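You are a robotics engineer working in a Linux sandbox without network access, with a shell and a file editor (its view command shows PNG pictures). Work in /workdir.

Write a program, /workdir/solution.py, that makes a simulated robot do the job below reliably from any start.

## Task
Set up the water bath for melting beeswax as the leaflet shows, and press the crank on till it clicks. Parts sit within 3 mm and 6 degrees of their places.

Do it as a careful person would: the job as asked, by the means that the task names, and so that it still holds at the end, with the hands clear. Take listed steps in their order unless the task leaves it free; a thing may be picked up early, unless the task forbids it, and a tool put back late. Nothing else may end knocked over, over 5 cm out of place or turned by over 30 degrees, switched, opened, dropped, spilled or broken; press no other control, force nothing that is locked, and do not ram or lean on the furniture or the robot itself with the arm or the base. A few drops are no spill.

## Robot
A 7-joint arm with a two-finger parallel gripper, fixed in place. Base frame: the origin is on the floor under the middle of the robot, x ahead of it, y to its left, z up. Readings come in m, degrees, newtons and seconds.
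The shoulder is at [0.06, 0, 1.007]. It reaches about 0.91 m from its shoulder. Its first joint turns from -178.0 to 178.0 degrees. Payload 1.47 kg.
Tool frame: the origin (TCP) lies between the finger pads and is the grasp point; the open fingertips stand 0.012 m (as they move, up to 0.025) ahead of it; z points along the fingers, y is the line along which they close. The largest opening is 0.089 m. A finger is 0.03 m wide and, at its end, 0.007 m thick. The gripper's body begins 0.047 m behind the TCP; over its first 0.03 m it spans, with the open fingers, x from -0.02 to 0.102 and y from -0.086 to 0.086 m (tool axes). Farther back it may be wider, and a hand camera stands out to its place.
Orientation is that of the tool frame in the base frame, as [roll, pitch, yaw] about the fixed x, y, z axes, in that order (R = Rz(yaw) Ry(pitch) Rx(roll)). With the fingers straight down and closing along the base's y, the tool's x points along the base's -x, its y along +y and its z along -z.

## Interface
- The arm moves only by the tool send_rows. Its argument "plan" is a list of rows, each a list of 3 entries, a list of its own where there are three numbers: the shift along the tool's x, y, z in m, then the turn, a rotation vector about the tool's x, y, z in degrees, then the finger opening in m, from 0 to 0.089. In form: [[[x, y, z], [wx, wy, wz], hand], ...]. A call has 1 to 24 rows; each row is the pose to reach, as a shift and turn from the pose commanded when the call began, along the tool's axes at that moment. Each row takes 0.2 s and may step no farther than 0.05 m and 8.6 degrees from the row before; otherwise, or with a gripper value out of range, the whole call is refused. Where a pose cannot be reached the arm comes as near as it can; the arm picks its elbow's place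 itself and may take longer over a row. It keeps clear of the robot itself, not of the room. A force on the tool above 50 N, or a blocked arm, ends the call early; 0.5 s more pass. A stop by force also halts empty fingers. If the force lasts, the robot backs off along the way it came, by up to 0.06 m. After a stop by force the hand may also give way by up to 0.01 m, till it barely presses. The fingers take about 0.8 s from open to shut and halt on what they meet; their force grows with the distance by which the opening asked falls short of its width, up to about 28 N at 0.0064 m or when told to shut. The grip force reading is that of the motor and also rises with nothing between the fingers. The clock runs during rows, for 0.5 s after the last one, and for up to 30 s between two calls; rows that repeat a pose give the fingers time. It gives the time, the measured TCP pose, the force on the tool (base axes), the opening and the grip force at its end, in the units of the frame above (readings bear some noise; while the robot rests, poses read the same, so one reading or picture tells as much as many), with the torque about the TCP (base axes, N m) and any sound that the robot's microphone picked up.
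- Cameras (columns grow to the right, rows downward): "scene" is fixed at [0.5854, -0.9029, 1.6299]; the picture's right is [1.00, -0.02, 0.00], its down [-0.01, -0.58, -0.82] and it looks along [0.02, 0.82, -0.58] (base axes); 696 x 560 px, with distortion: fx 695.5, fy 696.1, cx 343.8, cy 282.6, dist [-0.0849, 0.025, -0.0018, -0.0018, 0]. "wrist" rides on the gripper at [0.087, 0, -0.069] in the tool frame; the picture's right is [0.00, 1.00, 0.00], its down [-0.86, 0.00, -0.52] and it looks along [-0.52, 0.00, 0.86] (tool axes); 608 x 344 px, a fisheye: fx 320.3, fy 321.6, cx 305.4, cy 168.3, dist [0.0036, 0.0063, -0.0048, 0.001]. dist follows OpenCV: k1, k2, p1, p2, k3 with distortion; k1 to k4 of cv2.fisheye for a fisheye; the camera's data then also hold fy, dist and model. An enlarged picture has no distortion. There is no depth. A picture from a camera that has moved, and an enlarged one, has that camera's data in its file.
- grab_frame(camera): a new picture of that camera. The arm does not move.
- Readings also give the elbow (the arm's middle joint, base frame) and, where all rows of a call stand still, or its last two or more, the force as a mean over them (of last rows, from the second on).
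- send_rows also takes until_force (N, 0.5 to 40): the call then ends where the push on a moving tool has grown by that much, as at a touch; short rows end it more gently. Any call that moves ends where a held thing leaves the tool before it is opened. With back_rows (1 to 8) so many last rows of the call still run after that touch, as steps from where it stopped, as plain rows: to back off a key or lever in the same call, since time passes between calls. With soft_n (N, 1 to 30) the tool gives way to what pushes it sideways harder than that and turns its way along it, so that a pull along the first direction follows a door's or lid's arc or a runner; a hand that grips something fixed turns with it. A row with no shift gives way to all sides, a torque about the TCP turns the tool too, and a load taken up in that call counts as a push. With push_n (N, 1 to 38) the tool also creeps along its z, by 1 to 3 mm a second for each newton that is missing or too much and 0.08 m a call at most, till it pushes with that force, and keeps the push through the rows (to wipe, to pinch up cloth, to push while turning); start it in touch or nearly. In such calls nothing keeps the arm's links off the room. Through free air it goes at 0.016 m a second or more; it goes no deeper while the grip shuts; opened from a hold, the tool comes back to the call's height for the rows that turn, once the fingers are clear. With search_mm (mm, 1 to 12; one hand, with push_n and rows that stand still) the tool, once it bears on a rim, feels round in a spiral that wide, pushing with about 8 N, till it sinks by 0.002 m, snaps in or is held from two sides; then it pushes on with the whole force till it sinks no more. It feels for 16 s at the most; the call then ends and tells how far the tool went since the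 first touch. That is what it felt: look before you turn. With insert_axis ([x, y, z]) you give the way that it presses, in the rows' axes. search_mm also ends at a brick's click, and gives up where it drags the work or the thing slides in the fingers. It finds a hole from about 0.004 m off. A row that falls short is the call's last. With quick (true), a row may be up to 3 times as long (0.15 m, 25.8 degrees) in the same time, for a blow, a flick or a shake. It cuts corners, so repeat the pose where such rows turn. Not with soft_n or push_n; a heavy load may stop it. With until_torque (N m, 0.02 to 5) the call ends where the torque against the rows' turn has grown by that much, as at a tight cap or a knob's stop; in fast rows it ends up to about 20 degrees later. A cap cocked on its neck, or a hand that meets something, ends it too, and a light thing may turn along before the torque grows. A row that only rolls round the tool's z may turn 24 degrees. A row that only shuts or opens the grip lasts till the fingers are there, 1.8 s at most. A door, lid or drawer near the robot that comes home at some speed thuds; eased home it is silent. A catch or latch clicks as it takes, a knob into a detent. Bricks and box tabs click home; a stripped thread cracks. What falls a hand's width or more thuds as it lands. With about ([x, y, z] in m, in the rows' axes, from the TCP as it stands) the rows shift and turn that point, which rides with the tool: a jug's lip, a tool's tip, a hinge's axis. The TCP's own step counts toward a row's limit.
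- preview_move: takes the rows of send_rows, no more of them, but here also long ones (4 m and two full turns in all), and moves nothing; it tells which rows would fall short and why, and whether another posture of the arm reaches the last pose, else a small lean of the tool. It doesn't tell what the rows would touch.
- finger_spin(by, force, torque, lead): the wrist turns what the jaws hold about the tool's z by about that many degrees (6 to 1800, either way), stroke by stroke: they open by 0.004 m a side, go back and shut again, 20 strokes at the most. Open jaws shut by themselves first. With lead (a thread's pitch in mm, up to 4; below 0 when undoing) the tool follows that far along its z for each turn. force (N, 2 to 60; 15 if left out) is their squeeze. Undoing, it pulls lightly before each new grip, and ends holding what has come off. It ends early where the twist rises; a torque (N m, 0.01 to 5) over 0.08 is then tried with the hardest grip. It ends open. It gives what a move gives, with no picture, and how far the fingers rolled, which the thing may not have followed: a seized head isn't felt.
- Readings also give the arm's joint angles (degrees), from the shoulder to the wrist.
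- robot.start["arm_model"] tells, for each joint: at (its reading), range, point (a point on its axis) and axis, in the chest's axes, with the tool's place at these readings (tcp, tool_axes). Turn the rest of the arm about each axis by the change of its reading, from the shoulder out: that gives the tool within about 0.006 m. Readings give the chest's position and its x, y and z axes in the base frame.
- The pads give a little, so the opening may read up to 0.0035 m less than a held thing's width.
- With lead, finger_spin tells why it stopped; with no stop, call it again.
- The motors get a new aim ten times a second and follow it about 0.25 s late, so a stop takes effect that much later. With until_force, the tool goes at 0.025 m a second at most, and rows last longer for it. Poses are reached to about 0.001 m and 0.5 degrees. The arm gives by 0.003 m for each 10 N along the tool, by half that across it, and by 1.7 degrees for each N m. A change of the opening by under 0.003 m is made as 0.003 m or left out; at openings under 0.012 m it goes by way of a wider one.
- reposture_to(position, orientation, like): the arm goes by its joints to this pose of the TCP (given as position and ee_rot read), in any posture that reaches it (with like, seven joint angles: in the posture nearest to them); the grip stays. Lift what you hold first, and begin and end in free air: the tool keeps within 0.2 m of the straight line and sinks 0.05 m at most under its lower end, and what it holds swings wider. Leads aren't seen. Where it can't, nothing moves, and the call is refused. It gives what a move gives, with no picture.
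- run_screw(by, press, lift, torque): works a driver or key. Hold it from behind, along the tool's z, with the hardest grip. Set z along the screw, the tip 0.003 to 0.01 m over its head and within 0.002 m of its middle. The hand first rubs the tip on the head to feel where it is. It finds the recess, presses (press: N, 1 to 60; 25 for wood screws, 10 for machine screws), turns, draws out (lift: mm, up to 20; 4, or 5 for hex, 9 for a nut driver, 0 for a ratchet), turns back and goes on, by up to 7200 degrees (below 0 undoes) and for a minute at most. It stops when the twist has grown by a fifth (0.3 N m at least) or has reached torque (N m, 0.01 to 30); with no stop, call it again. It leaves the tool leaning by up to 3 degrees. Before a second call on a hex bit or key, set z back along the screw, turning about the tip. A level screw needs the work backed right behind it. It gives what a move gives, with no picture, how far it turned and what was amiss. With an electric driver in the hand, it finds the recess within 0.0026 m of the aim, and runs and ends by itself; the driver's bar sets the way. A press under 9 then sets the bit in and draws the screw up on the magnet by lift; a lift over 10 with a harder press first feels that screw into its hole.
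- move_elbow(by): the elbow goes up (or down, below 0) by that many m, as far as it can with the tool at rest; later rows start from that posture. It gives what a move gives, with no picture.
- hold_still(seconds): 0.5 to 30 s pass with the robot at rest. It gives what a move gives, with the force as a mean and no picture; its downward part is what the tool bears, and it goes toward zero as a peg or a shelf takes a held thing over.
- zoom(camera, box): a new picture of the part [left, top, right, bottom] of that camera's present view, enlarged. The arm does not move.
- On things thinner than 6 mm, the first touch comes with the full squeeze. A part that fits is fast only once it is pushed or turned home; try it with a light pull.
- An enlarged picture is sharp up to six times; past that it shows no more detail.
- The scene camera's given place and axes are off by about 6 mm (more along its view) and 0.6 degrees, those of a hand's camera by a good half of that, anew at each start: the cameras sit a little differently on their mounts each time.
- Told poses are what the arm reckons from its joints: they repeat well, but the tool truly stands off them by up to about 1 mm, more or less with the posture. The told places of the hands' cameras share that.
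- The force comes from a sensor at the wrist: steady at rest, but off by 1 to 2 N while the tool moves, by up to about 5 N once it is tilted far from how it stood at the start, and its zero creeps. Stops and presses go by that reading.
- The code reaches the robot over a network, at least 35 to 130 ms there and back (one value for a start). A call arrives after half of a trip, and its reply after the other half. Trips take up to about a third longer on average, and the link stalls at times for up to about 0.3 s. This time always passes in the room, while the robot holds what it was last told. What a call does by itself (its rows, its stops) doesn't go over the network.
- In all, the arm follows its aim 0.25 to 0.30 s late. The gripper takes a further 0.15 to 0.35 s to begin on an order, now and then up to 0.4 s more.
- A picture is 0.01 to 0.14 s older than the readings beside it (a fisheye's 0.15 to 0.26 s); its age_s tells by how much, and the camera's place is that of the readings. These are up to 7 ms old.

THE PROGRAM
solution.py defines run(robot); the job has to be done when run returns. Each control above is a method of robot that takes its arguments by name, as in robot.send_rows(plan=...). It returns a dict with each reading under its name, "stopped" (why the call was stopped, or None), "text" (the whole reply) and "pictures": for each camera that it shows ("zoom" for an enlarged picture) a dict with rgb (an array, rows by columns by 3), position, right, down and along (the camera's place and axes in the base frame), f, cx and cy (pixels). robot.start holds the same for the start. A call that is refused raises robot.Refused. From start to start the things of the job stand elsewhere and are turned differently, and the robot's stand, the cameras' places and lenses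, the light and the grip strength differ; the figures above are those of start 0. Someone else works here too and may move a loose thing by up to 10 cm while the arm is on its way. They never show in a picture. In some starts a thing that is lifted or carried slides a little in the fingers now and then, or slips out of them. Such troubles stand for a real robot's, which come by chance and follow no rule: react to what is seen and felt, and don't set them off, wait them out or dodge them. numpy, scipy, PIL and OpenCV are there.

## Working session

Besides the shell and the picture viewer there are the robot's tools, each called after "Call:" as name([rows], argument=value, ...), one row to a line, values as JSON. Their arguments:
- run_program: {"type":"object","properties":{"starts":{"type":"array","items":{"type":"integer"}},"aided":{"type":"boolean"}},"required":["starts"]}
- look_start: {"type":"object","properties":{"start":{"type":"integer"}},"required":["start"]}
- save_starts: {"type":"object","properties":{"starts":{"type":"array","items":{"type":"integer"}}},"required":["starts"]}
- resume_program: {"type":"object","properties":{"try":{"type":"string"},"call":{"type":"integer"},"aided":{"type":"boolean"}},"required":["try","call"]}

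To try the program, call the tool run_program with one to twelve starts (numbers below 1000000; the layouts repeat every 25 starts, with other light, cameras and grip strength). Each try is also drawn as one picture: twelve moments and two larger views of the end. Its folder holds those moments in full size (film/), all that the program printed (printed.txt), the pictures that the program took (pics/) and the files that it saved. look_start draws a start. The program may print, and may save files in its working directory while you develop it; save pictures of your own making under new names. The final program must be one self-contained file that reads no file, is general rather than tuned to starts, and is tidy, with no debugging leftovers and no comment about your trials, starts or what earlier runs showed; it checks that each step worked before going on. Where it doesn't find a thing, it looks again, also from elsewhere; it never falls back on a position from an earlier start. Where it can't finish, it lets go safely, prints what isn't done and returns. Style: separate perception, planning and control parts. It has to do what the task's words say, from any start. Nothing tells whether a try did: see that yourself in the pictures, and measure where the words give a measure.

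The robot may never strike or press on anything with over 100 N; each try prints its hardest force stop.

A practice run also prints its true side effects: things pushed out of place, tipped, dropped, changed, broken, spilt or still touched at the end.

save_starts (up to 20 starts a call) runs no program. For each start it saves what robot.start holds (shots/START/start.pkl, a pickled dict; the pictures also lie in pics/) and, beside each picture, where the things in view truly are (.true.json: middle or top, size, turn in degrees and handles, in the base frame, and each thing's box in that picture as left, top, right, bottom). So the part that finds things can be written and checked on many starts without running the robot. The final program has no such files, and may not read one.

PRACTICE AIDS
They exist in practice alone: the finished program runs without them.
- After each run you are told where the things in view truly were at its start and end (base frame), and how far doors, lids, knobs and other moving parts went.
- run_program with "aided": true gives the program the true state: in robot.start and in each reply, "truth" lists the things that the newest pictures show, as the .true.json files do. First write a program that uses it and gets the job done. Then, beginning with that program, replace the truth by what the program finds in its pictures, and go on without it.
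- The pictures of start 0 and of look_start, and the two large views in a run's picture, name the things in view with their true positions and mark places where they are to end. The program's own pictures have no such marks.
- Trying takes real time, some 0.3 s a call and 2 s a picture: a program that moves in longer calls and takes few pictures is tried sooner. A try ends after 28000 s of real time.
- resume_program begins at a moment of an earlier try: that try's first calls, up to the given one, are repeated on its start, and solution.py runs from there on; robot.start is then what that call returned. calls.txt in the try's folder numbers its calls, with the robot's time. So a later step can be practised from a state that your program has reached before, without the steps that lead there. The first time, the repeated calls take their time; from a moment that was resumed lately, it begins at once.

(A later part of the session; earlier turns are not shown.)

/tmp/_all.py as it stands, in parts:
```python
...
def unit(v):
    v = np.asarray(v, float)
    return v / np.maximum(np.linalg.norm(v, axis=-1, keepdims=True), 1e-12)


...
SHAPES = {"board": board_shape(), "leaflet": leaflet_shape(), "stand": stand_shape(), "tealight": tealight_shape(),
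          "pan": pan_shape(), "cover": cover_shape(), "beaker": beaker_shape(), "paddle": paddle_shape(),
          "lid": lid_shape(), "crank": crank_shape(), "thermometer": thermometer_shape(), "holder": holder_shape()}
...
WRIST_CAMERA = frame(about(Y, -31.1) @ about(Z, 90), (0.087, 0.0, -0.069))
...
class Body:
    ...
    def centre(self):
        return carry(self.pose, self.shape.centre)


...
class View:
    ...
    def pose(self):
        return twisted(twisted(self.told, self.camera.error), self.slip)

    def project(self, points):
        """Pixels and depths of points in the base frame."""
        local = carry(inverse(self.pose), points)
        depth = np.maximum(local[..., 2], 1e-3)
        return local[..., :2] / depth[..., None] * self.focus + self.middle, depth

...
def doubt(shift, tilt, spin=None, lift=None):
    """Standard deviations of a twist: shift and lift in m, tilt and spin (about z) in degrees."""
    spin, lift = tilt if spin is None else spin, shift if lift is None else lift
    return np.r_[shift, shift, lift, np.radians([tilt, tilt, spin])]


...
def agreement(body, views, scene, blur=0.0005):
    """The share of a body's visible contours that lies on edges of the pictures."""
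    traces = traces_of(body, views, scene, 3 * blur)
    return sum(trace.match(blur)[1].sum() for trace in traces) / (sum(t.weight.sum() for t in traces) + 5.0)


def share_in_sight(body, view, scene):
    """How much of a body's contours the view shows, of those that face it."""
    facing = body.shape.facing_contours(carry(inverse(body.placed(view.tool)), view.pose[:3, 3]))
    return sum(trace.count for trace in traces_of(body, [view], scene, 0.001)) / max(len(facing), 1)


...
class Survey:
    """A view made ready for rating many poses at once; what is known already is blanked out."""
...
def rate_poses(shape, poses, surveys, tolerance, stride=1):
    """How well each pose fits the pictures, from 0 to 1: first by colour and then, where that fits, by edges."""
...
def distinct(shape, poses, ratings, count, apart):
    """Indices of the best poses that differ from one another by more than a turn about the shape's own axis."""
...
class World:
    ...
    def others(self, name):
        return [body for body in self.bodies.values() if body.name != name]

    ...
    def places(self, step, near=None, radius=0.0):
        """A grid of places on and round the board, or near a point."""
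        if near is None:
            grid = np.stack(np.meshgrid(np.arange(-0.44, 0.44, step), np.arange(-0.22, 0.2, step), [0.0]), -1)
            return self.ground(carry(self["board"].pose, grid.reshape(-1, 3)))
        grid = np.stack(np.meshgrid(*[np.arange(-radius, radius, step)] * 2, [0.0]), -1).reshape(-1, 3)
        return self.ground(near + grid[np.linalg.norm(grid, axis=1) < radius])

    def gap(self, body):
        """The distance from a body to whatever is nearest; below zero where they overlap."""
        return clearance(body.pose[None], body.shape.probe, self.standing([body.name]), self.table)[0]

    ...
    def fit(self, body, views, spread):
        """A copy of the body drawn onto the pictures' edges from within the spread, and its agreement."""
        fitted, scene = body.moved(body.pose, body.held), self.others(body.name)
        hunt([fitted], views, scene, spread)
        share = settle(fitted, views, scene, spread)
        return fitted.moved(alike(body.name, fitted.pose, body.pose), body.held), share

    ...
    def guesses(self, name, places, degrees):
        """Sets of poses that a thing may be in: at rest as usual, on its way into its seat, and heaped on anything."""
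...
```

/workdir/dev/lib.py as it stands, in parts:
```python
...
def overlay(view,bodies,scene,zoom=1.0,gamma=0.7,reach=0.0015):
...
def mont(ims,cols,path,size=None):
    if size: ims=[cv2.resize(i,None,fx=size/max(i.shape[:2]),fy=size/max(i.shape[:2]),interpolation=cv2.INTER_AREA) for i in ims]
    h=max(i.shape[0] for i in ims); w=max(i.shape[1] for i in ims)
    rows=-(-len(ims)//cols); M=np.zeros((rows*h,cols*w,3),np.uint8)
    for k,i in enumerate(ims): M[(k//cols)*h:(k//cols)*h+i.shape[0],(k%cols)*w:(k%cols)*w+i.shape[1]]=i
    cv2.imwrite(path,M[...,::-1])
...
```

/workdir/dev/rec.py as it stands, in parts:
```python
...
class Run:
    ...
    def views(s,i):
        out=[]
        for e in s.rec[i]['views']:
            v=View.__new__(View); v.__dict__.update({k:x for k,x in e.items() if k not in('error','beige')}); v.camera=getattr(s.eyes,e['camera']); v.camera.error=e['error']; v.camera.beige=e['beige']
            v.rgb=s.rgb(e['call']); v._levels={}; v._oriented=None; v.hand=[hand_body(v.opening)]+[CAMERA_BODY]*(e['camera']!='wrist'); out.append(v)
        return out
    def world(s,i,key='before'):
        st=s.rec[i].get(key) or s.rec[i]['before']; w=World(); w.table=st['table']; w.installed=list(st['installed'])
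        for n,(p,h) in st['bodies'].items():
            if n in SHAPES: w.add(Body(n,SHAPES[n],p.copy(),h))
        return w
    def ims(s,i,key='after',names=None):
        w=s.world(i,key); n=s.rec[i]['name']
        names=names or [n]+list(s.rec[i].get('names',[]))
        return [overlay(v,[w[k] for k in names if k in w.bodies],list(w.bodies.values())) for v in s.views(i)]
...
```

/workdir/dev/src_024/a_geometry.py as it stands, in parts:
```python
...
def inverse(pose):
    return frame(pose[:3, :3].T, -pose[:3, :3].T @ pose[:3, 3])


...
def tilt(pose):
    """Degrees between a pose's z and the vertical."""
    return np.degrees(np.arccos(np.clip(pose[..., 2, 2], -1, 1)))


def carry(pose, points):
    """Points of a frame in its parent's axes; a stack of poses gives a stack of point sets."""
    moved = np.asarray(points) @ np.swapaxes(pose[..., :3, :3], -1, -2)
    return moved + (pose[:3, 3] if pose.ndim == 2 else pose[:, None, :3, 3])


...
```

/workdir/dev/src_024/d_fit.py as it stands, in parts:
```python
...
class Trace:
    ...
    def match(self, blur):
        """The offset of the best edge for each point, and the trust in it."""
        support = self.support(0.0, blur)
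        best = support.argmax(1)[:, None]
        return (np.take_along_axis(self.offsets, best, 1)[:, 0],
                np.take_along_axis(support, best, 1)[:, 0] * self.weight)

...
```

```bash
cd /workdir && cp -r src dev/src_025 && grep -n -A8 "^def step_lengths\|^def pose_gap\|^def paced" src/a_geometry.py; cat > /tmp/b.py <<'E'
exec(open('/workdir/dev/rec.py').read().split("if __name__")[0])
R=Run('025_start124'); name='thermometer'
true=R.world(87)[name]; print(true.centre,tilt(true.pose),carry(inverse(R.world(87)['board'].pose),true.pose[:3,3]))
for i in (10,82,83,86):
    w=R.world(i); vs=R.views(i); a,k=R.rec[i]['args']
    b,sh=w.fit(true,vs,doubt(0.001,1))
    print(i,round(sh,2),round(w.gap(b),4),[(v.camera.name[0],round(share_in_sight(b,v,w.others(name)),2),round(float(agreement(b,[v],w.others(name))),2)) for v in vs if share_in_sight(b,v,w.others(name))>0.05])
    shape=SHAPES[name]; surveys=[Survey(v,w.others(name)) for v in vs]
    step=float(np.clip(shape.radius/6,0.005,0.009)); degrees=min(15.0,np.degrees(1.3*step/shape.radius))
    if i==10: continue
    for index,poses in enumerate(w.guesses(name,w.places(step,*a),degrees)):
        mid=carry(poses,shape.centre[None])[:,0]
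        d=np.linalg.norm(mid-true.centre,axis=1); near=(d<0.008)&((poses[:,:3,2]@true.pose[:3,2])>0.96)
        if not near.any(): continue
        r=rate_poses(shape,poses,surveys,step,3); o=np.argsort(-r)[:max(500,len(poses)//30)]
        r2=rate_poses(shape,poses[o],surveys,0.8*step); ds=distinct(shape,poses[o],r2,100,2*step)
        rank=[j for j,x in enumerate(ds) if d[o][x]<0.02 and (poses[o][x][:3,2]@true.pose[:3,2])>0.9]
        print('  ',index,len(poses),near.sum(),'true',round(r[near].max(),2),'best',round(r.max(),2),'distinct rank',rank[:3],'fine',round(rate_poses(shape,true.pose[None],surveys,0.22*step)[0],2), 'top at',[np.round(carry(inverse(w['board'].pose),mid[o][x]),2).tolist() for x in ds[:4]])
vs=R.views(83); w=R.world(83); ims=[]
for v in vs:
    if share_in_sight(true,v,w.others(name))>0.05:
        c=v.project(true.centre[None])[0][0].astype(int); im=np.pad(v.rgb,((90,90),(90,90),(0,0))); ims.append(im[c[1]:c[1]+180,c[0]:c[0]+180])
        im=np.pad(overlay(v,[true],list(w.bodies.values())),((90,90),(90,90),(0,0))); ims.append(im[c[1]:c[1]+180,c[0]:c[0]+180])
mont(ims,6,'/workdir/pics/a.png',250)
E
python3 /tmp/b.py
```

```text
115:def pose_gap(a, b):
116-    """Distance and angle (degrees) between two poses."""
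117-    return (float(np.linalg.norm(a[:3, 3] - b[:3, 3])),
118-            float(np.degrees(np.linalg.norm(rotation_vector(a[:3, :3].T @ b[:3, :3])))))
119-
120-
121-def between(a, b, share):
122-    """The pose that share of the way from a to b."""
123-    turn = rotation_vector(a[:3, :3].T @ b[:3, :3])
--
134:def step_lengths(path, step, degrees):
135-    """The path's steps, counted in the given distance or angle, whichever makes more."""
136-    turns = rotation_vector(np.swapaxes(path[:-1, :3, :3], 1, 2) @ path[1:, :3, :3])
137-    return np.maximum(np.linalg.norm(np.diff(path[:, :3, 3], axis=0), axis=1) / step,
138-                      np.degrees(np.linalg.norm(turns, axis=1)) / degrees)
139-
140-
141:def paced(path, step, degrees):
142-    """Poses along the path (its start left out) that are no farther apart than given, with a gentle start and end."""
143-    progress = np.r_[0, np.cumsum(step_lengths(path, step, degrees) + 1e-6)]
144-    count = int(np.ceil(progress[-1])) + (2 if progress[-1] > 2 else 0)
145-    pace = np.minimum(3, np.minimum(np.arange(count), np.arange(count)[::-1]) + 1)
146-    marks = np.minimum(np.cumsum(pace) / pace.sum(), 1) * progress[-1]
147-    turns = Slerp(progress, Rotation.from_matrix(path[:, :3, :3]))(marks).as_matrix()
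148-    return frames(turns, np.transpose([np.interp(marks, progress, axis) for axis in path[:, :3, 3].T]))
149-
[ 0.3585 -0.7421  0.7732] 5.339801894316426 [ 0.3344 -0.1541 -0.0004]
10 0.53 -0.0006 [('w', 0.97, 0.57), ('s', 1.0, 0.49), ('w', 0.91, 0.44), ('w', 0.1, 0.63), ('w', 1.0, 0.51), ('s', 1.0, 0.49)]
82 0.55 -0.0007 [('w', 1.0, 0.56), ('s', 1.0, 0.52)]
   2 2016266 4 true 0.45 best 0.45 distinct rank [0, 9] fine 0.49 top at [[0.33, -0.15, 0.03], [0.4, 0.14, 0.02], [0.38, 0.2, 0.02], [0.38, 0.19, 0.02]]
83 0.53 -0.0003 [('w', 0.91, 0.49), ('w', 0.11, 0.65), ('w', 1.0, 0.5), ('s', 1.0, 0.51)]
   2 2016266 4 true 0.5 best 0.5 distinct rank [0, 2, 61] fine 0.52 top at [[0.33, -0.15, 0.03], [0.4, 0.14, 0.02], [0.33, -0.15, 0.04], [0.37, 0.2, 0.01]]
86 0.55 -0.0004 [('w', 0.97, 0.56), ('s', 1.0, 0.51)]
   2 2016266 4 true 0.43 best 0.44 distinct rank [0, 5] fine 0.5 top at [[0.33, -0.15, 0.03], [0.4, 0.14, 0.02], [0.38, 0.2, 0.02], [0.38, 0.19, 0.02]]Traceback (most recent call last):
  File "/tmp/b.py", line 24, in <module>
    mont(ims,6,'/workdir/pics/a.png',250)
    ~~~~^^^^^^^^^^^^^^^^^^^^^^^^^^^^^^^^^
  File "<string>", line 16, in mont
cv2.error: OpenCV(4.12.0) /io/opencv/modules/imgproc/src/resize.cpp:4208: error: (-215:Assertion failed) !ssize.empty() in function 'resize'
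```

View /workdir/pics/a.png

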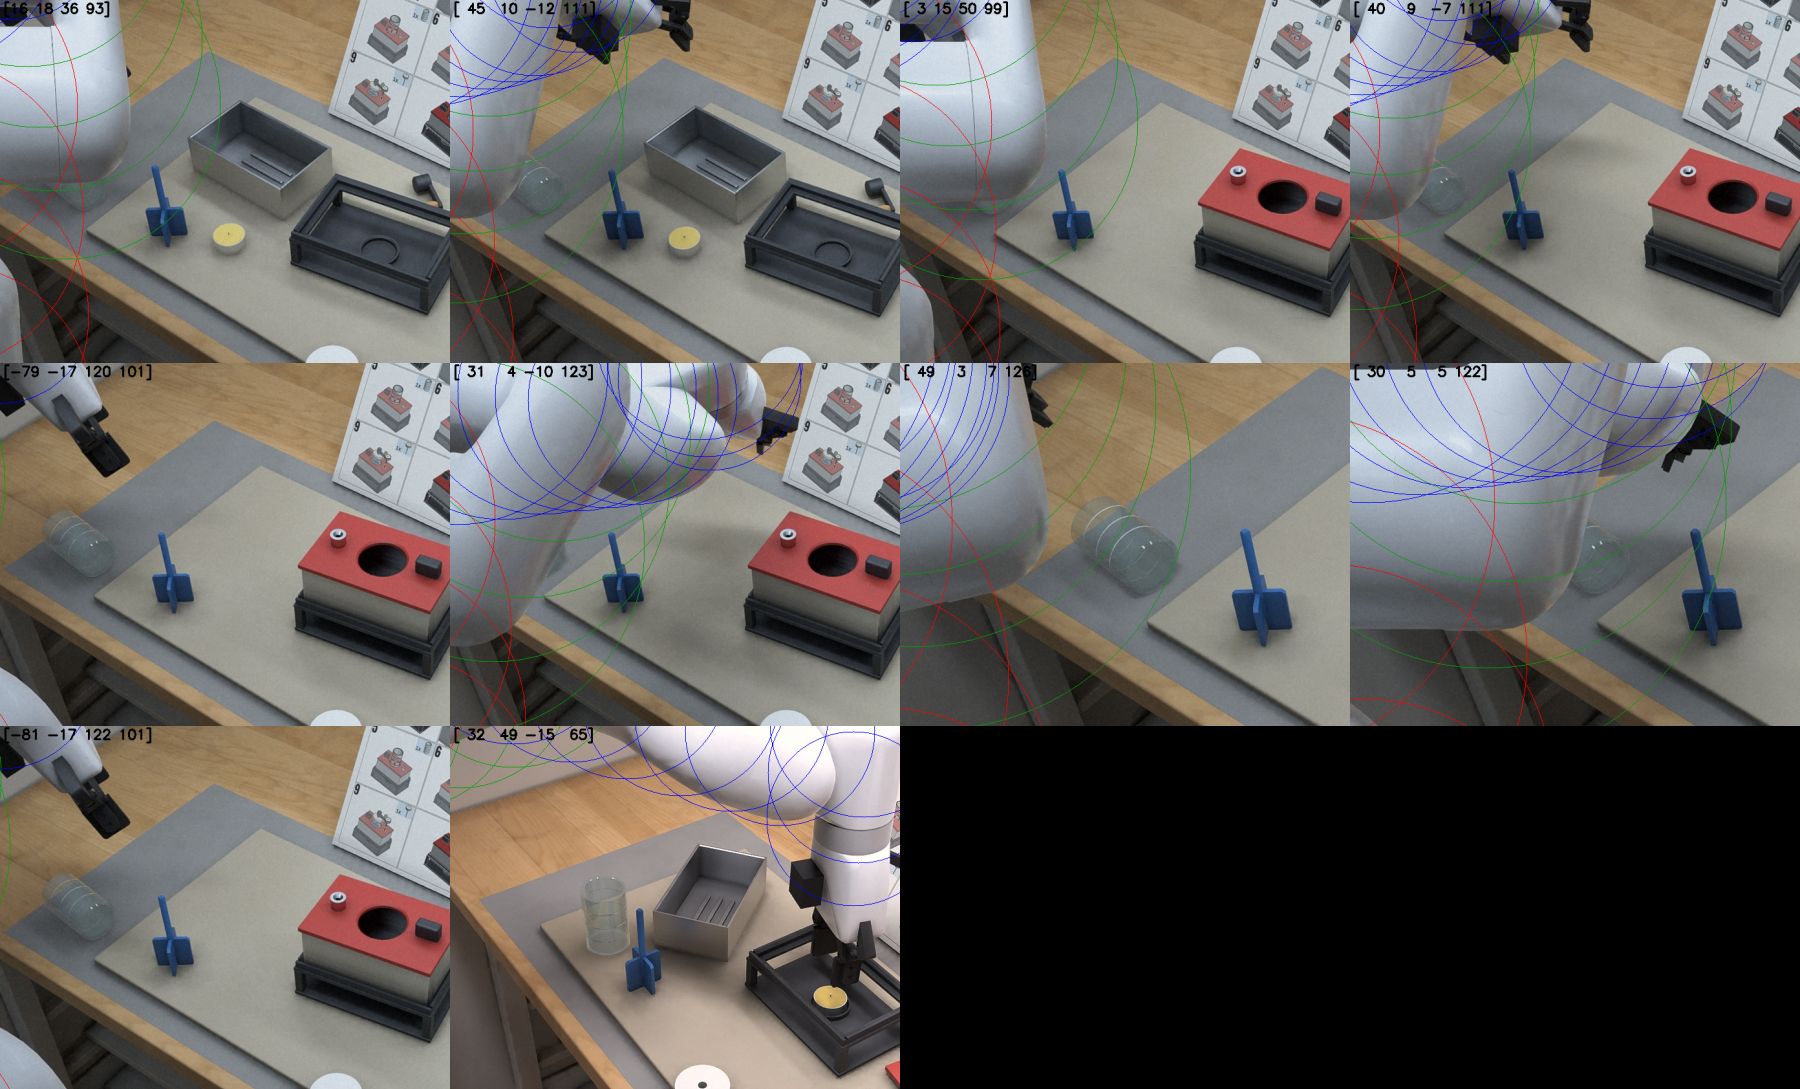

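```bash
cd /workdir && sed -n '/^\[81\]/,/== install thermometer/p' runs/025_start117/log.txt | grep -v '^      \| move ' | sed 's/ slip \[\[.*//; s/, /,/g; s/ q \[[^]]*\]//; s/{.until_force.: 3.5}/uf/; s/ stand d.*cover d/ cover d/; s/ paddle d.*//; s/stopped in //' | cut -c1-135; grep -v '^   \|^  #' runs/025_start124/log.txt | grep "^\[8[89]\]" | cut -c1-120; cat > /tmp/b.py <<'E'
exec(open('/workdir/dev/rec.py').read().split("if __name__")[0])
R=Run('025_start117')
mont(R.ims(86,names=['thermometer','cover'])+R.ims(89,names=['thermometer','cover'])[:1],3,'/workdir/pics/a.png',520)
E
python3 /tmp/b.py
```

```text
[81] plan thermometer direct=True lean 37/52 w35 cost 2.5 grip [14.9,-0.0,72.5] 1.4s
  #283 send t418 n11  [682.3,-141.8,823.3] F [-1.0,0.2,-0.2] w 47.3 
[82] track thermometer True d[0.6,-0.8,0.5] r[0.3,-0.3,-0.8] agree [0.82,0.83]  0.3s
  #287 send t420 n1  [687.3,-135.7,810.3] F [-1.1,0.6,-0.3] w 47.5 
  #288 send t422 n7 uf [697.8,-125.4,792.0] F [-1.0,0.7,-0.2] w 47.3 
  #289 send t425 n7 uf [703.1,-121.4,782.4] F [-1.1,0.7,-0.6] w 47.3 
  #290 send t426 n2  [703.2,-121.5,782.7] F [-1.2,0.5,-0.3] w 34.3 
  #291 send t428 n5  [702.8,-121.0,807.6] F [-1.1,0.6,-0.7] w 34.3 
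[83] track thermometer(held) True d[0.2,0.7,-0.0] r[-0.0,0.8,0.0] agree [0.83,0.79]  0.4s
  #295 send t433 n13  [729.1,-13.0,883.6] F [-0.9,0.6,-0.9] w 34.3 
  #296 send t436 n12  [719.3,90.4,965.8] F [-1.2,0.5,-1.1] w 34.3 
[84] track thermometer(held) True d[-2.6,-0.3,2.6] r[0.2,-0.9,-0.2] agree [0.81,0.0]  0.3s
[85] track cover True d[0.2,-1.1,0.0] r[0.2,0.0,-0.1] agree [0.63,0.71]  0.4s
[86] match thermometer d[-0.0,0.1,0.2] r[-0.1,0.1,0.1] [0.81,0.0] cover d[-0.1,-0.0,-0.1] r[0.0,0.0,0.0] [0.64,0.73]
  #300 send t440 n1  [718.5,87.4,966.4] F [-1.1,0.6,-0.9] w 34.3 
[87] track thermometer(held) True d[-0.9,-0.0,0.9] r[-0.1,0.5,0.2] agree [0.8,0.0]  0.3s
[88] track cover True d[0.0,0.2,0.3] r[0.0,0.0,-0.0] agree [0.63,0.65]  0.4s
[89] match thermometer d[0.1,-0.0,0.0] r[-0.0,-0.0,0.1] [0.8,0.0] cover d[-0.0,-0.0,-0.0] r[0.0,0.0,0.0] [0.64,0.73]
  #304 send t443 n2 uf [717.6,86.1,955.9] F [-1.0,0.4,-0.6] w 34.3 
  #305 send t445 n5 uf [717.6,86.0,944.6] F [-1.4,0.4,-0.7] w 34.3 
  #306 send t447 n9 uf [717.9,86.1,943.9] F [-0.7,0.6,0.0] w 34.3 row 6: TOUCH
lowered to 48.8
  #307 send t448 n5  [717.8,85.9,965.9] F [-1.1,0.2,-0.8] w 34.3 
  #308 send t449 n1  [717.7,86.1,965.4] F [-0.9,0.5,-0.6] w 34.3 
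[90] track thermometer(held) True d[0.0,0.1,-0.1] r[-0.2,-0.1,0.3] agree [0.81,0.0]  0.3s
[91] track cover True d[-0.0,0.3,-0.3] r[0.0,0.1,0.0] agree [0.64,0.67]  0.4s
[92] match thermometer d[0.1,-0.1,-0.1] r[0.0,0.1,-0.1] [0.81,0.0] cover d[-0.0,0.1,-0.0] r[0.0,0.0,0.0] [0.65,0.7]
  #312 send t453 n2 uf [717.5,86.3,956.0] F [-1.1,0.5,-0.8] w 34.3 
  #313 send t454 n5 uf [718.1,86.0,944.0] F [-0.8,0.3,-0.6] w 34.3 
  #314 send t456 n9 uf [717.3,85.7,943.7] F [-1.1,0.4,0.1] w 34.3 row 6: TOUCH
lowered to 48.9
  #315 send t458 n5  [719.9,86.9,948.9] F [-1.1,0.5,-0.5] w 34.3 
  #316 send t459 n1 uf [720.2,87.4,944.1] F [-0.9,0.2,-0.6] w 34.3 
  #317 send t461 n9 uf [719.8,88.1,940.8] F [-1.2,1.5,0.1] w 34.3 row 6: TOUCH
lowered to 46.0
  #318 send t462 n5  [718.6,87.0,946.6] F [-0.8,0.0,-0.9] w 34.3 
  #319 send t465 n9 uf [718.8,88.1,935.7] F [-0.5,2.8,-0.7] w 34.3 
  #320 send t468 n12 uf [719.1,88.5,898.7] F [-0.8,2.7,-0.6] w 34.3 row 12: TOUCH
lowered to 3.9
  #321 send t470 n5  [717.1,88.5,903.7] F [1.4,4.2,-1.9] w 34.3 
  #322 send t471 n2 uf [717.1,88.6,899.9] F [0.6,3.9,0.5] w 34.3 
  #323 send t473 n10 uf [717.1,88.6,896.0] F [-0.9,2.9,-0.6] w 34.3 row 10: TOUCH
lowered to 1.2
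  #324 send t476 n2  [717.2,88.6,896.0] F [-1.0,0.2,-0.7] w 43.2 
  #325 send t478 n8  [707.6,46.7,926.0] F [-0.9,0.0,-1.1] w 43.2 
[93] track thermometer True d[-0.6,1.6,-0.7] r[1.3,-0.2,-0.0] agree [0.85,0.0]  0.2s
[94] plan thermometer direct=True lean 9/8 w35 cost 0.8 grip [-2.3,0.0,78.2] 0.6s
  #332 send t484 n13  [700.9,80.2,953.8] F [-0.8,0.2,-1.0] w 47.3 
  #333 send t487 n13  [716.7,97.3,950.4] F [-0.9,0.4,-0.9] w 47.3 
[95] track thermometer True d[0.2,-5.9,0.4] r[-1.1,-0.1,-0.0] agree [0.88,0.83]  0.3s
  #337 send t490 n1  [718.2,97.1,936.1] F [-1.1,0.2,-0.8] w 47.3 
  #338 send t492 n7 uf [719.0,100.1,912.9] F [-1.0,0.3,-0.3] w 47.3 
  #339 send t494 n7 uf [720.1,101.6,901.4] F [-0.9,0.0,-0.4] w 47.3 
  #340 send t496 n2  [720.1,101.5,901.5] F [-0.8,0.3,-0.5] w 34.8 
  #341 send t498 n9  [720.0,101.1,966.3] F [-1.0,0.3,-1.1] w 34.8 
[96] track thermometer(held) True d[1.1,0.2,0.2] r[0.0,0.5,0.0] agree [0.88,0.75]  0.5s
  #345 send t501 n1  [720.8,103.7,970.9] F [-0.7,0.1,-0.9] w 34.8 
[97] track thermometer(held) True d[-0.4,-0.1,0.0] r[0.1,-0.3,0.0] agree [0.87,0.76]  0.5s
[98] track cover True d[-0.9,-2.9,0.3] r[-0.0,-0.1,-0.2] agree [0.77,0.75]  0.4s
[99] match thermometer d[-0.2,-0.0,0.1] r[-0.0,-0.1,-0.0] [0.87,0.76] cover d[-0.1,-0.1,-0.1] r[-0.0,-0.0,0.0] [0.77,0.76]
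  #349 send t505 n1 uf [720.4,101.7,962.8] F [-0.9,0.1,-0.9] w 34.8 
  #350 send t506 n5 uf [720.2,101.8,951.3] F [-1.0,0.2,-0.9] w 34.8 
  #351 send t509 n9 uf [720.4,102.0,942.2] F [-0.9,0.3,-0.9] w 34.8 
  #352 send t512 n12 uf [720.0,102.2,904.7] F [-1.2,0.2,-0.8] w 34.8 
  #353 send t514 n10 uf [720.6,102.1,901.6] F [-1.1,0.1,0.1] w 34.8 row 9: TOUCH
lowered to 0.4
  #354 send t516 n2  [720.5,101.1,901.5] F [-1.0,0.1,-0.2] w 43.7 
  #355 send t518 n8  [717.1,96.4,950.9] F [-1.1,0.1,-0.8] w 43.7 
[100] track thermometer True d[0.0,-0.3,0.0] r[0.3,-0.3,0.0] agree [0.87,0.84]  0.4s
== install thermometer done at call 358; misfit [0.5,0.2] true paddle [] off axis [3.0,-58.8]
[88] track thermometer True d[-0.0, 2.5, -0.1] r[1.9, -0.0, -0.1] agree [0.7, 0.87]  0.3s
[89] track thermometer(held) True d[0.9, 0.4, 0.4] r[-0.6, 0.7, -0.2] agree [0.82, 0.69]  0.4s
```

View /workdir/pics/a.png

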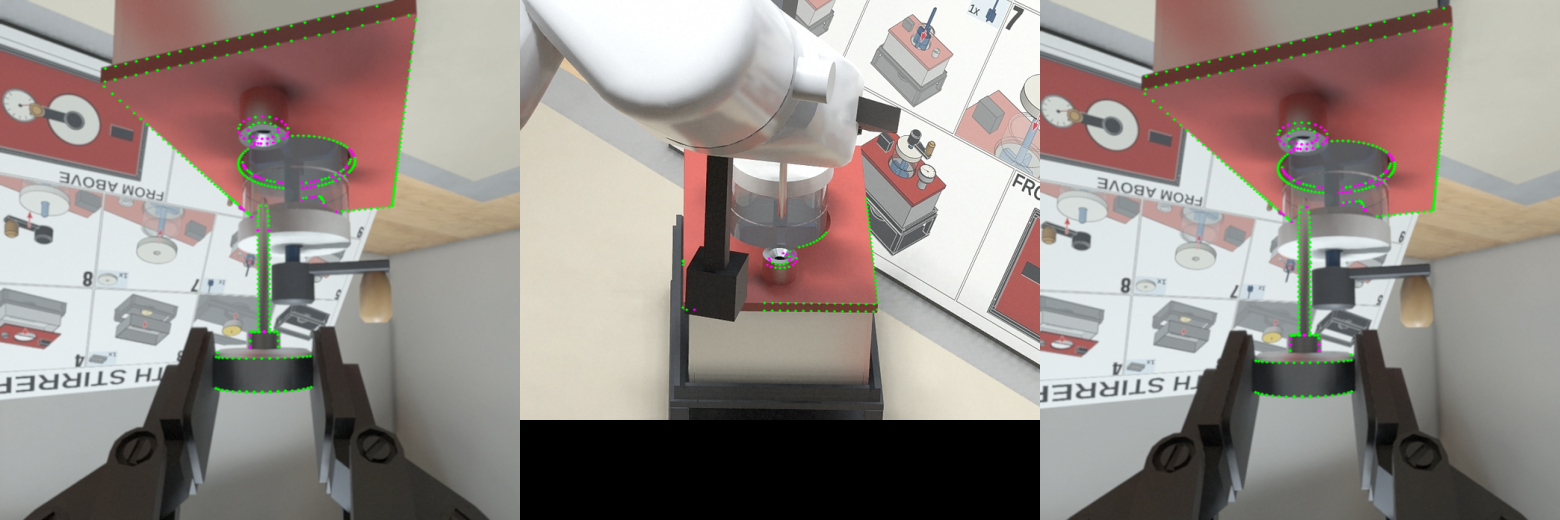

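```bash
cd /workdir && cat > dev/t25.py <<'E'
import sys
ARGS=sys.argv[1:]
exec(open('/workdir/dev/rec.py').read().split("if __name__")[0])
import re
stat=collections.defaultdict(list)
for f in sorted(sum([glob.glob(f'/workdir/runs/{a}_*/rec.pkl') for a in ARGS],[])):
    d=f.split('/')[-2]; R=Run(d)
    for l in open(R.d+'/log.txt'):
        m=re.match(r'\[(\d+)\] track (\w+)\(held\) True .* agree (\[[^\]]*\])',l)
        if not m: continue
        i=int(m[1]); n=m[2]; ag=eval(m[3]); r=R.rec[i]; c=SHAPES[n].centre
        a,b=carry(r['before']['bodies'][n][0],c),carry(r['after']['bodies'][n][0],c)
        ray=unit(a-WRIST_CAMERA[:3,3]); along=(b-a)@ray; across=np.linalg.norm(b-a-along*ray)
        single=len(ag)<2 or ag[1]<0.35
        stat[n,single].append(along*1000)
        if abs(along)>0.0015: print(d,i,n,ag,'along %.1f across %.1f'%(along*1000,across*1000))
for k in sorted(stat): print(k,len(stat[k]),'mean %.2f sd %.2f'%(np.mean(stat[k]),np.std(stat[k])))
E
python3 dev/t25.py 025 024 018 017; sed -n '/^def hunt/,/^def settle/p' src/d_fit.py
```

```text
017_start12 13 tealight [0.8, 0.53] along 2.7 across 2.6
017_start12 26 pan [0.72, 0.71] along 3.2 across 3.6
017_start3 29 cover [0.7, 0.75] along 1.8 across 8.3
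017_start3 82 thermometer [0.79, 0.0] along 1.9 across 0.6
017_start30 78 thermometer [0.75, 0.0] along 2.2 across 0.6
017_start6 41 beaker [0.65, 0.64] along 2.6 across 1.0
017_start6 74 thermometer [0.58, 0.67] along 1.6 across 1.1
017_start7 31 cover [0.5, 0.79] along 3.2 across 2.6
018_start1002 31 cover [0.71, 0.54] along 5.2 across 3.1
018_start1002 89 thermometer [0.66, 0.81] along 3.0 across 8.0
018_start26 14 tealight [0.88, 0.22] along 2.6 across 0.8
018_start26 49 paddle [0.85, 0.92] along 2.1 across 0.1
018_start27 29 cover [0.74, 0.75] along 13.4 across 8.9
018_start33 21 pan [0.78, 0.74] along 5.9 across 3.8
018_start33 74 thermometer [0.8, 0.0] along 2.6 across 0.9
018_start36 80 thermometer [0.73, 0.76] along -1.7 across 0.8
024_start41 67 crank [0.86, 0.81] along -1.5 across 1.7
024_start46 32 cover [0.72, 0.76] along 7.9 across 8.8
024_start46 73 crank [0.89, 0.83] along -2.0 across 2.6
024_start66 14 tealight [0.86, 0.64] along -2.1 across 0.2
025_start106 22 cover [0.64, 0.61] along -14.0 across 15.8
025_start113 81 thermometer [0.81, 0.82] along 2.3 across 0.7
025_start114 37 cover [0.78, 0.73] along 5.9 across 4.6
025_start115 20 pan [0.69, 0.65] along 1.7 across 1.1
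025_start117 52 paddle [0.88, 0.94] along 2.4 across 1.7
025_start117 84 thermometer [0.81, 0.0] along 3.0 across 0.8
025_start117 87 thermometer [0.8, 0.0] along 1.6 across 0.4
025_start118 74 thermometer [0.74, 0.75] along 2.0 across 0.9
('beaker', False) 60 mean 0.13 sd 0.48
('beaker', True) 1 mean 0.85 sd 0.00
('cover', False) 95 mean 0.06 sd 2.37
('crank', False) 65 mean -0.10 sd 0.59
('crank', True) 25 mean -0.09 sd 0.39
('lid', False) 58 mean 0.12 sd 0.38
('lid', True) 2 mean -0.20 sd 0.35
('paddle', False) 64 mean 0.25 sd 0.55
('paddle', True) 1 mean 0.49 sd 0.00
('pan', False) 79 mean 0.42 sd 0.92
('pan', True) 3 mean 0.37 sd 0.34
('tealight', False) 54 mean -0.00 sd 0.72
('tealight', True) 7 mean 0.71 sd 0.97
('thermometer', False) 71 mean 0.04 sd 0.77
('thermometer', True) 20 mean 0.63 sd 1.10
def hunt(bodies, views, scene, spread, rounds=2):
    """Random search for the pose at which the contours find most edges.

    The bodies move as one, within the spread of the first."""
    random = np.random.default_rng(0)
    for _ in range(rounds):
        pivot = pivot_of(bodies[0])
        reach = 2.2 * max(spread[:3].max(), 0.7 * spread[3:].max() * bodies[0].shape.radius, 0.0007)
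        traces = [trace for body in bodies for trace in traces_of(body, views, scene + bodies, reach)]
        if not traces:
            return
        rates = [trace.body_rates(pivot) for trace in traces]
        seeds = np.zeros((1, 6))
        for width, count in ((1.0, 2500), (0.3, 1000), (0.1, 500)):
            twists = seeds[random.integers(len(seeds), size=count)] + random.normal(size=(count, 6)) * spread * width
            twists[:len(seeds)] = seeds
            blur = reach * (0.02 + 0.07 * width)
            rating = sum(trace.ratings(twists @ rate.T, blur) for trace, rate in zip(traces, rates))
            rating *= np.exp(-0.01 * ((twists / spread) ** 2).sum(1))
            seeds = twists[np.argsort(-rating)[:10]]
        for body in bodies:
            twist_body(body, pivot, seeds[0])
        spread = spread * 0.4


def settle(body, views, scene, spread):
```

```bash
cd /workdir && wc -l src/*.py && cat build.sh && cat src/i_arm.py
```

```text
   162 src/a_geometry.py
   193 src/b_shape.py
   204 src/c_parts.py
   322 src/d_fit.py
   244 src/e_scan.py
   325 src/f_world.py
   186 src/g_plan.py
   255 src/h_grasp.py
   116 src/i_arm.py
   208 src/j_observe.py
   356 src/k_job.py
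  2571 total
#!/bin/bash
# usage: build.sh [extra files]
cd /workdir
python3 - "$@" <<'P'
import sys,glob
parts=[open(f).read().strip('\n') for f in sorted(glob.glob('src/*.py'))+sys.argv[1:]]
open('solution.py','w').write('\n\n\n'.join(parts)+'\n')
P
python3 -m py_compile solution.py && wc -l solution.py
# ======================================================================
# Control: moving the arm and taking pictures
# ======================================================================

OVER_LOOSE_THINGS, HIGH_UP = 0.15, 0.28     # heights over the table


class Trouble(Exception):
    """A step went wrong; it may be tried again."""


class Arm:
    """Moves the tool along poses in the base frame; keeps the newest readings and the pose that it aims at."""

    def __init__(self, robot):
        self.robot, self.reading, self.opening, self.clicks = robot, robot.start, OPEN, 0
        self.aim = self.tool

    @property
    def tool(self):
        turn = Rotation.from_euler("xyz", self.reading["ee_rot"], degrees=True).as_matrix()
        return frame(turn, self.reading["position"])

    @property
    def width(self):
        return self.reading["gripper_width"]

    @property
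    def force(self):
        return np.array(self.reading["ft_force"])

    @property
    def elbow_swing(self):
        """Degrees by which the upper arm is rolled out of the posture that the plans assume."""
        return abs(self.reading["joint angles"][2])

    def _call(self, control, **arguments):
        try:
            self.reading = getattr(self.robot, control)(**arguments)
        except self.robot.Refused as refusal:
            raise Trouble(f"the robot refused a move: {refusal}") from refusal
        sounds = self.reading["text"].partition("heard:")[2].partition("\n")[0]
        self.clicks += "snap" in sounds or "click" in sounds

    def send(self, poses, **options):
        """One call of rows; returns whether it ran to its end."""
        steps = inverse(self.aim) @ np.asarray(poses)
        turns = np.degrees(rotation_vector(steps[:, :3, :3]))
        plan = [[shift.tolist(), turn.tolist(), float(self.opening)] for shift, turn in zip(steps[:, :3, 3], turns)]
        self._call("send_rows", plan=plan, **options)
        done = not self.reading["stopped"] and "out of reach" not in self.reading["text"]
        self.aim = poses[-1] if done else self.tool
        return done

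    def follow(self, path, step=0.035, degrees=7.5, **options):
        """Goes along the path; returns whether its end was reached."""
        poses = paced(np.array([self.aim, *path]), step, degrees)
        return all(self.send(chunk, **options) for chunk in np.array_split(poses, -(-len(poses) // 24)))

    def set_opening(self, opening):
        self.opening = opening
        self.send([self.aim] * 2)

    def rest(self, seconds=0.6):
        """Waits in free air, where the measured pose tells what the arm truly aims at."""
        self._call("hold_still", seconds=seconds)
        self.aim = between(self.aim, self.tool, 0.6)

    def raise_elbow(self):
        self._call("move_elbow", by=0.3)

    def reposture(self, tool, angles):
        orientation = Rotation.from_matrix(tool[:3, :3]).as_euler("xyz", degrees=True)
        self._call("reposture_to", position=tool[:3, 3].tolist(), orientation=orientation.tolist(),
                   like=np.degrees(angles).tolist())
        self.aim = self.tool


class Eyes:
    """Takes enlarged pictures of places in the base frame."""

    def __init__(self, arm, kinematics):
        self.arm, self.kinematics, pictures = arm, kinematics, arm.robot.start["pictures"]
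        self.wrist = Camera("wrist", pictures["wrist"], doubt(0.004, 0.4), doubt(0.0003, 0.03))
        self.scene = Camera("scene", pictures["scene"], doubt(0.008, 0.7), doubt(0.001, 0.01))
        self.scene_pose = camera_pose(pictures["scene"])

    def look(self, camera, centre=None, radius=0.0):
        """A view of the ball round the centre, or of all that the camera sees; None if it is out of sight."""
        box = np.r_[0, 0, camera.size]
        if centre is not None:
            pose = twisted(self.arm.tool @ WRIST_CAMERA if camera is self.wrist else self.scene_pose, camera.error)
            local = carry(inverse(pose), centre)
            rim = camera.pixels(local + radius * np.array([X, -X, Y, -Y]))
            box = np.r_[rim.min(0), rim.max(0)].clip(0, np.tile(camera.size, 2))
            if local[2] < 0.03 or (box[2:] - box[:2]).min() < 16:
                return None
        picture = self.arm.robot.zoom(camera=camera.name, box=[int(edge) for edge in box])["pictures"]["zoom"]
        return View(picture, camera, self.arm.tool, self.arm.width, self._links() if camera is self.scene else NO_LINKS)

    def share_blocked(self, centre, radius):
        """How much of a level square round the centre the arm hides from the scene camera."""
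        points = centre + radius * np.array(grid_of(*[np.linspace(-1, 1, 12)] * 2, 0))
        hand = [hand_body(self.arm.width), CAMERA_BODY]
        return hidden_by(hand, self._links(), self.arm.tool, self.scene_pose[:3, 3], points).mean()

    def share_foreseen(self, body, tool, scene):
        """How much of a body's contours, of those that face it, the wrist camera would show from that tool pose."""
        camera = tool @ WRIST_CAMERA
        points = carry(body.pose, body.shape.facing_contours(carry(inverse(body.pose), camera[:3, 3]))[:, :3])
        pixels = self.wrist.pixels(carry(inverse(camera), points))
        hidden = hidden_by([*scene, hand_body(self.arm.width)], NO_LINKS, tool, camera[:3, 3], points)
        return (((pixels > 0) & (pixels < self.wrist.size)).all(1) & ~hidden).mean()

    def _links(self):
        return self.kinematics.links(np.radians([self.arm.reading["joint angles"]]))[0]
```

```bash
cd /workdir && cat src/j_observe.py
```

```text
class Pilot:
    """Takes the hand, and what it holds, through free air."""

    def __init__(self, arm, router, world):
        self.arm, self.router, self.world = arm, router, world

    @property
    def probe(self):
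        load = self.world.load
        return probe_for(self.arm.width if load else self.arm.opening, load)

    @property
    def height(self):
        """How high over the table the lowest point of the hand and its load is."""
        return carry(self.arm.tool, self.probe[:, :3])[:, 2].min() - self.world.table

    def travel(self, goal):
        self.square_up()
        path = self.router.route(self.arm.tool, goal, self.probe)
        if path is None:
            self.rise(HIGH_UP)
            path = self.router.route(self.arm.tool, goal, self.probe)
        if path is None and self.height > OVER_LOOSE_THINGS:
            self.go_home(self.bearing(goal[:3, 3]))
            path = self.router.route(self.arm.tool, goal, self.probe)
        if path is None:
            raise Trouble("there is no free way for the hand")
        if not self.arm.follow(path[1:]):
            raise Trouble(f"the arm stopped on its way ({self.arm.reading['stopped'] or 'out of reach'})")
        if self.arm.elbow_swing > 22:
            self.arm.raise_elbow()

    def square_up(self):
        """Brings the arm back to the posture that the plans assume."""
        if self.arm.elbow_swing > 22:
            self.arm.raise_elbow()
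        if self.arm.elbow_swing > 60:
            self.rise(HIGH_UP)
            self.go_home(self.bearing(self.arm.tool[:3, 3]))

    def bearing(self, point):
        return heading(point - self.router.kinematics.shoulder)

    def rise(self, height):
        """Lifts the hand till all of it is that high over the table, as far as reach and room allow."""
        tool, router, probe = self.arm.tool, self.router, self.probe
        lift, best = height - self.height, []
        for pull in (0.0, 0.5, 1.0) if lift > 0.005 else ():
            inward = unit((router.kinematics.shoulder - tool[:3, 3]) * [1, 1, 0])
            path = straight_path(tool, shifted(tool, lift * (Z + pull * inward)), 0.01)
            free = router.room(path, probe) > min(router.room(tool[None], probe)[0], 0.01) - 0.001
            best = max(best, path[np.logical_and.accumulate(free & router.kinematics.solve(path)[1])], key=len)
        if len(best):
            self.arm.follow(best, 0.025)

    def go_home(self, swing):
        """Raises the hand in front of the shoulder, with the elbow up, facing that way (degrees)."""
        kinematics = self.router.kinematics
        home = frame(about(Z, swing) @ about(Y, 180) @ about(Z, 180),
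                     kinematics.shoulder * [1, 1, 0] + about(Z, swing) @ (0.42, 0, TABLE_HEIGHT + 0.36))
        self.arm.reposture(home, kinematics.solve(home[None])[0][0])


class Observer:
    """Takes the cameras to the things and keeps the world up to date."""

    # Where the wrist camera surveys the board: x and y on it, the slant of the look and the roll of the hand.
    STATIONS = [(0.26, -0.1, (0.3, 0.1), -40), (0.25, 0.07, (-0.1, 0.3), 20), (0.0, 0.06, (0.25, 0.25), 70),
                (0.0, -0.11, (-0.3, 0.0), 0), (-0.23, -0.1, (0.1, -0.1), -70), (-0.23, 0.07, (-0.25, 0.25), -10)]
    OTHER_STATIONS = [(x, y, (-across, along), -roll) for x, y, (across, along), roll in STATIONS]
    OTHER_STATIONS += [(0.38, -0.06, (0.2, 0.0), 30), (-0.38, -0.06, (-0.2, 0.0), -30)]
    LARGE, SMALL = ["stand", "cover", "tealight", "lid"], ["pan", "paddle", "crank", "holder", "beaker", "thermometer"]

    def __init__(self, arm, eyes, pilot, world):
        self.arm, self.eyes, self.pilot, self.world = arm, eyes, pilot, world

    def survey(self):
        """Finds the board, calibrates the cameras and finds all things on the board."""
        world, eyes = self.world, self.eyes
        world.add(self._board())
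        world.level_board(TABLE_HEIGHT + BOARD_THICKNESS)
        self.pilot.go_home(self.pilot.bearing(world["board"].centre))
        views = self._tour(self.STATIONS)
        views.append(eyes.look(eyes.wrist, self.arm.tool[:3, 3], 0.06))
        world.calibrate(eyes, views)
        self._collect(self.LARGE, views)
        world.recalibrate(eyes, views)
        self._collect(self.LARGE + self.SMALL, views)
        world.recalibrate(eyes, views)
        if not world.bodies.keys() >= {*self.LARGE, *self.SMALL}:
            self._collect(self.LARGE + self.SMALL, views + self._tour(self.OTHER_STATIONS), thorough=True)
        for body in world.standing():
            world.set_down(body)

    def _board(self):
        for swing in (None, 0, 50, -50):
            if swing is not None:
                self.pilot.go_home(swing)
                self.arm.rest()
            for camera in (self.eyes.scene, self.eyes.wrist):
                board = find_board(self.eyes.look(camera))
                if board is not None:
                    return board
        raise Trouble("the board isn't to be seen")

    def _collect(self, names, views, thorough=False):
        for name in names:
            body = None if name in self.world.bodies else self.world.find(name, views, thorough=thorough)
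            if body is not None:
                self.world.add(body)

    def _tour(self, stations):
        """Wrist views from the stations, and of the scene camera's tiles those that the arm blocks least."""
        board, views, tiles = self.world["board"].pose, [], {}
        for x, y, slant, roll in stations:
            views += self._look_from(carry(board, (x, y, 0.02)), 0.19, 0.34, board[:3, :3] @ (*slant, -1), roll)
            for index, centre in enumerate(self._tile_centres()):
                blocked = self.eyes.share_blocked(centre, 0.16)
                if index not in tiles or blocked < tiles[index][0] - 0.05:
                    tiles[index] = blocked, self.eyes.look(self.eyes.scene, centre, 0.23)
        return views + [view for _, view in tiles.values() if view is not None]

    def _look_from(self, target, radius, distance, look, roll):
        """The wrist camera's view of the target about along `look`, as a list that is empty if it can't get there."""
        self.pilot.rise(OVER_LOOSE_THINGS)
        with self.world.fenced():
            tool = self.pilot.router.viewpoint(target, distance, look, roll)
            if tool is None:
                return []
            self.arm.opening = OPEN
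            self.pilot.travel(tool)
        self.arm.rest()
        return list(filter(None, [self.eyes.look(self.eyes.wrist, target, radius)]))

    def _look_from_sides(self, target, radius, azimuths):
        outward, views = unit((target - self.pilot.router.kinematics.shoulder) * [1, 1, 0]), []
        for azimuth in azimuths:
            views += self._look_from(target, radius, 0.3, 0.45 * about(Z, azimuth) @ outward - Z, -0.5 * azimuth)
            views += filter(None, [self.eyes.look(self.eyes.scene, target, max(radius, 0.11))])
        return views

    def _tile_centres(self):
        return carry(self.world["board"].pose, [(x, -0.01, 0.03) for x in (-0.24, 0.0, 0.24)])

    def tiles(self):
        return list(filter(None, [self.eyes.look(self.eyes.scene, centre, 0.23) for centre in self._tile_centres()]))

    def glance(self, centre, radius):
        """Both cameras' views of a place, from where the hand is."""
        self.arm.rest()
        return list(filter(None, [self.eyes.look(self.eyes.wrist, centre, radius),
                                  self.eyes.look(self.eyes.scene, centre, max(radius, 0.11))]))

    def sidestep(self, tool):
        """The shift from a tool pose that lets the wrist camera see past the load to the bath; zero if not needed."""
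        bath, router = self.world[self.world.landmark], self.pilot.router
        shifts = np.array([(0, 0, 0), *ring_of(45, 20)]) * MM
        tools = frames(tool[:3, :3], tool[:3, 3] + shifts)
        shares = np.array([self.eyes.share_foreseen(bath, pose, self.world.others(bath.name)) for pose in tools])
        free = router.arm_is_clear(tools) & (router.room(tools, self.pilot.probe) > 0.01)
        gains = (shares - shares[0] - 0.1) * free * (shares[0] < 0.22)
        return shifts[gains.argmax()] * (gains.max() > 0)

    def confirm(self, name):
        """Whether a thing is where it is thought to be; brings its pose up to date."""
        body = self.world[name]
        centre = carry(body.placed(self.arm.tool), body.shape.centre)
        return self.world.track(name, self.glance(centre, body.shape.radius + 0.025))

    def check_table(self):
        """Finds again whatever has been moved."""
        world, views = self.world, self.tiles()
        if world.seems_moved(world.landmark, views):
            self.search_bath()
        for body in world.standing([*FIXTURES, *world.installed]):
            if world.seems_moved(body.name, views):
                self.search(body.name)

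    def search(self, name):
        """Looks for a thing: round its last place, from more and more sides, and then all over the board."""
        world = self.world
        old, body = world.bodies.pop(name, None), None
        self.arm.rest(1.5)
        if old is not None:
            views = self._look_from_sides(old.centre, 0.16, (-70, 70))
            body = world.find(name, views, old.centre, 0.15, thorough=True)
        for stations in (self.STATIONS, self.OTHER_STATIONS):
            body = body or world.find(name, self._tour(stations), thorough=True)
        if body is None:
            raise Trouble(f"the {name} isn't to be seen")
        world.set_down(body)
        world.add(body)

    def search_bath(self):
        """Finds the stand again, with all that is in it; a hand that is full stays where it is."""
        world, near = self.world, self.world["stand"].centre
        views = self.glance(near, 0.22) if world.load else self._look_from_sides(near, 0.22, (-70, 70))
        if not (world.track(world.landmark, views) or world.find_bath(views)):
            raise Trouble("the stand isn't to be seen")

    def inspect_bath(self):
        """Those of the bath's outer parts that a look from two sides doesn't show at their places.

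        The parts that they sit on are hidden by now, so their places are known less well."""
        world = self.world
        views = self._look_from_sides(world[world.landmark].centre + 0.03 * Z, 0.12, (-70, 70))
        return [name for name in ("cover", "lid", "crank", "thermometer")
                if not (world.track(name, views) and world.is_seated(name, slack=0.002))]
```

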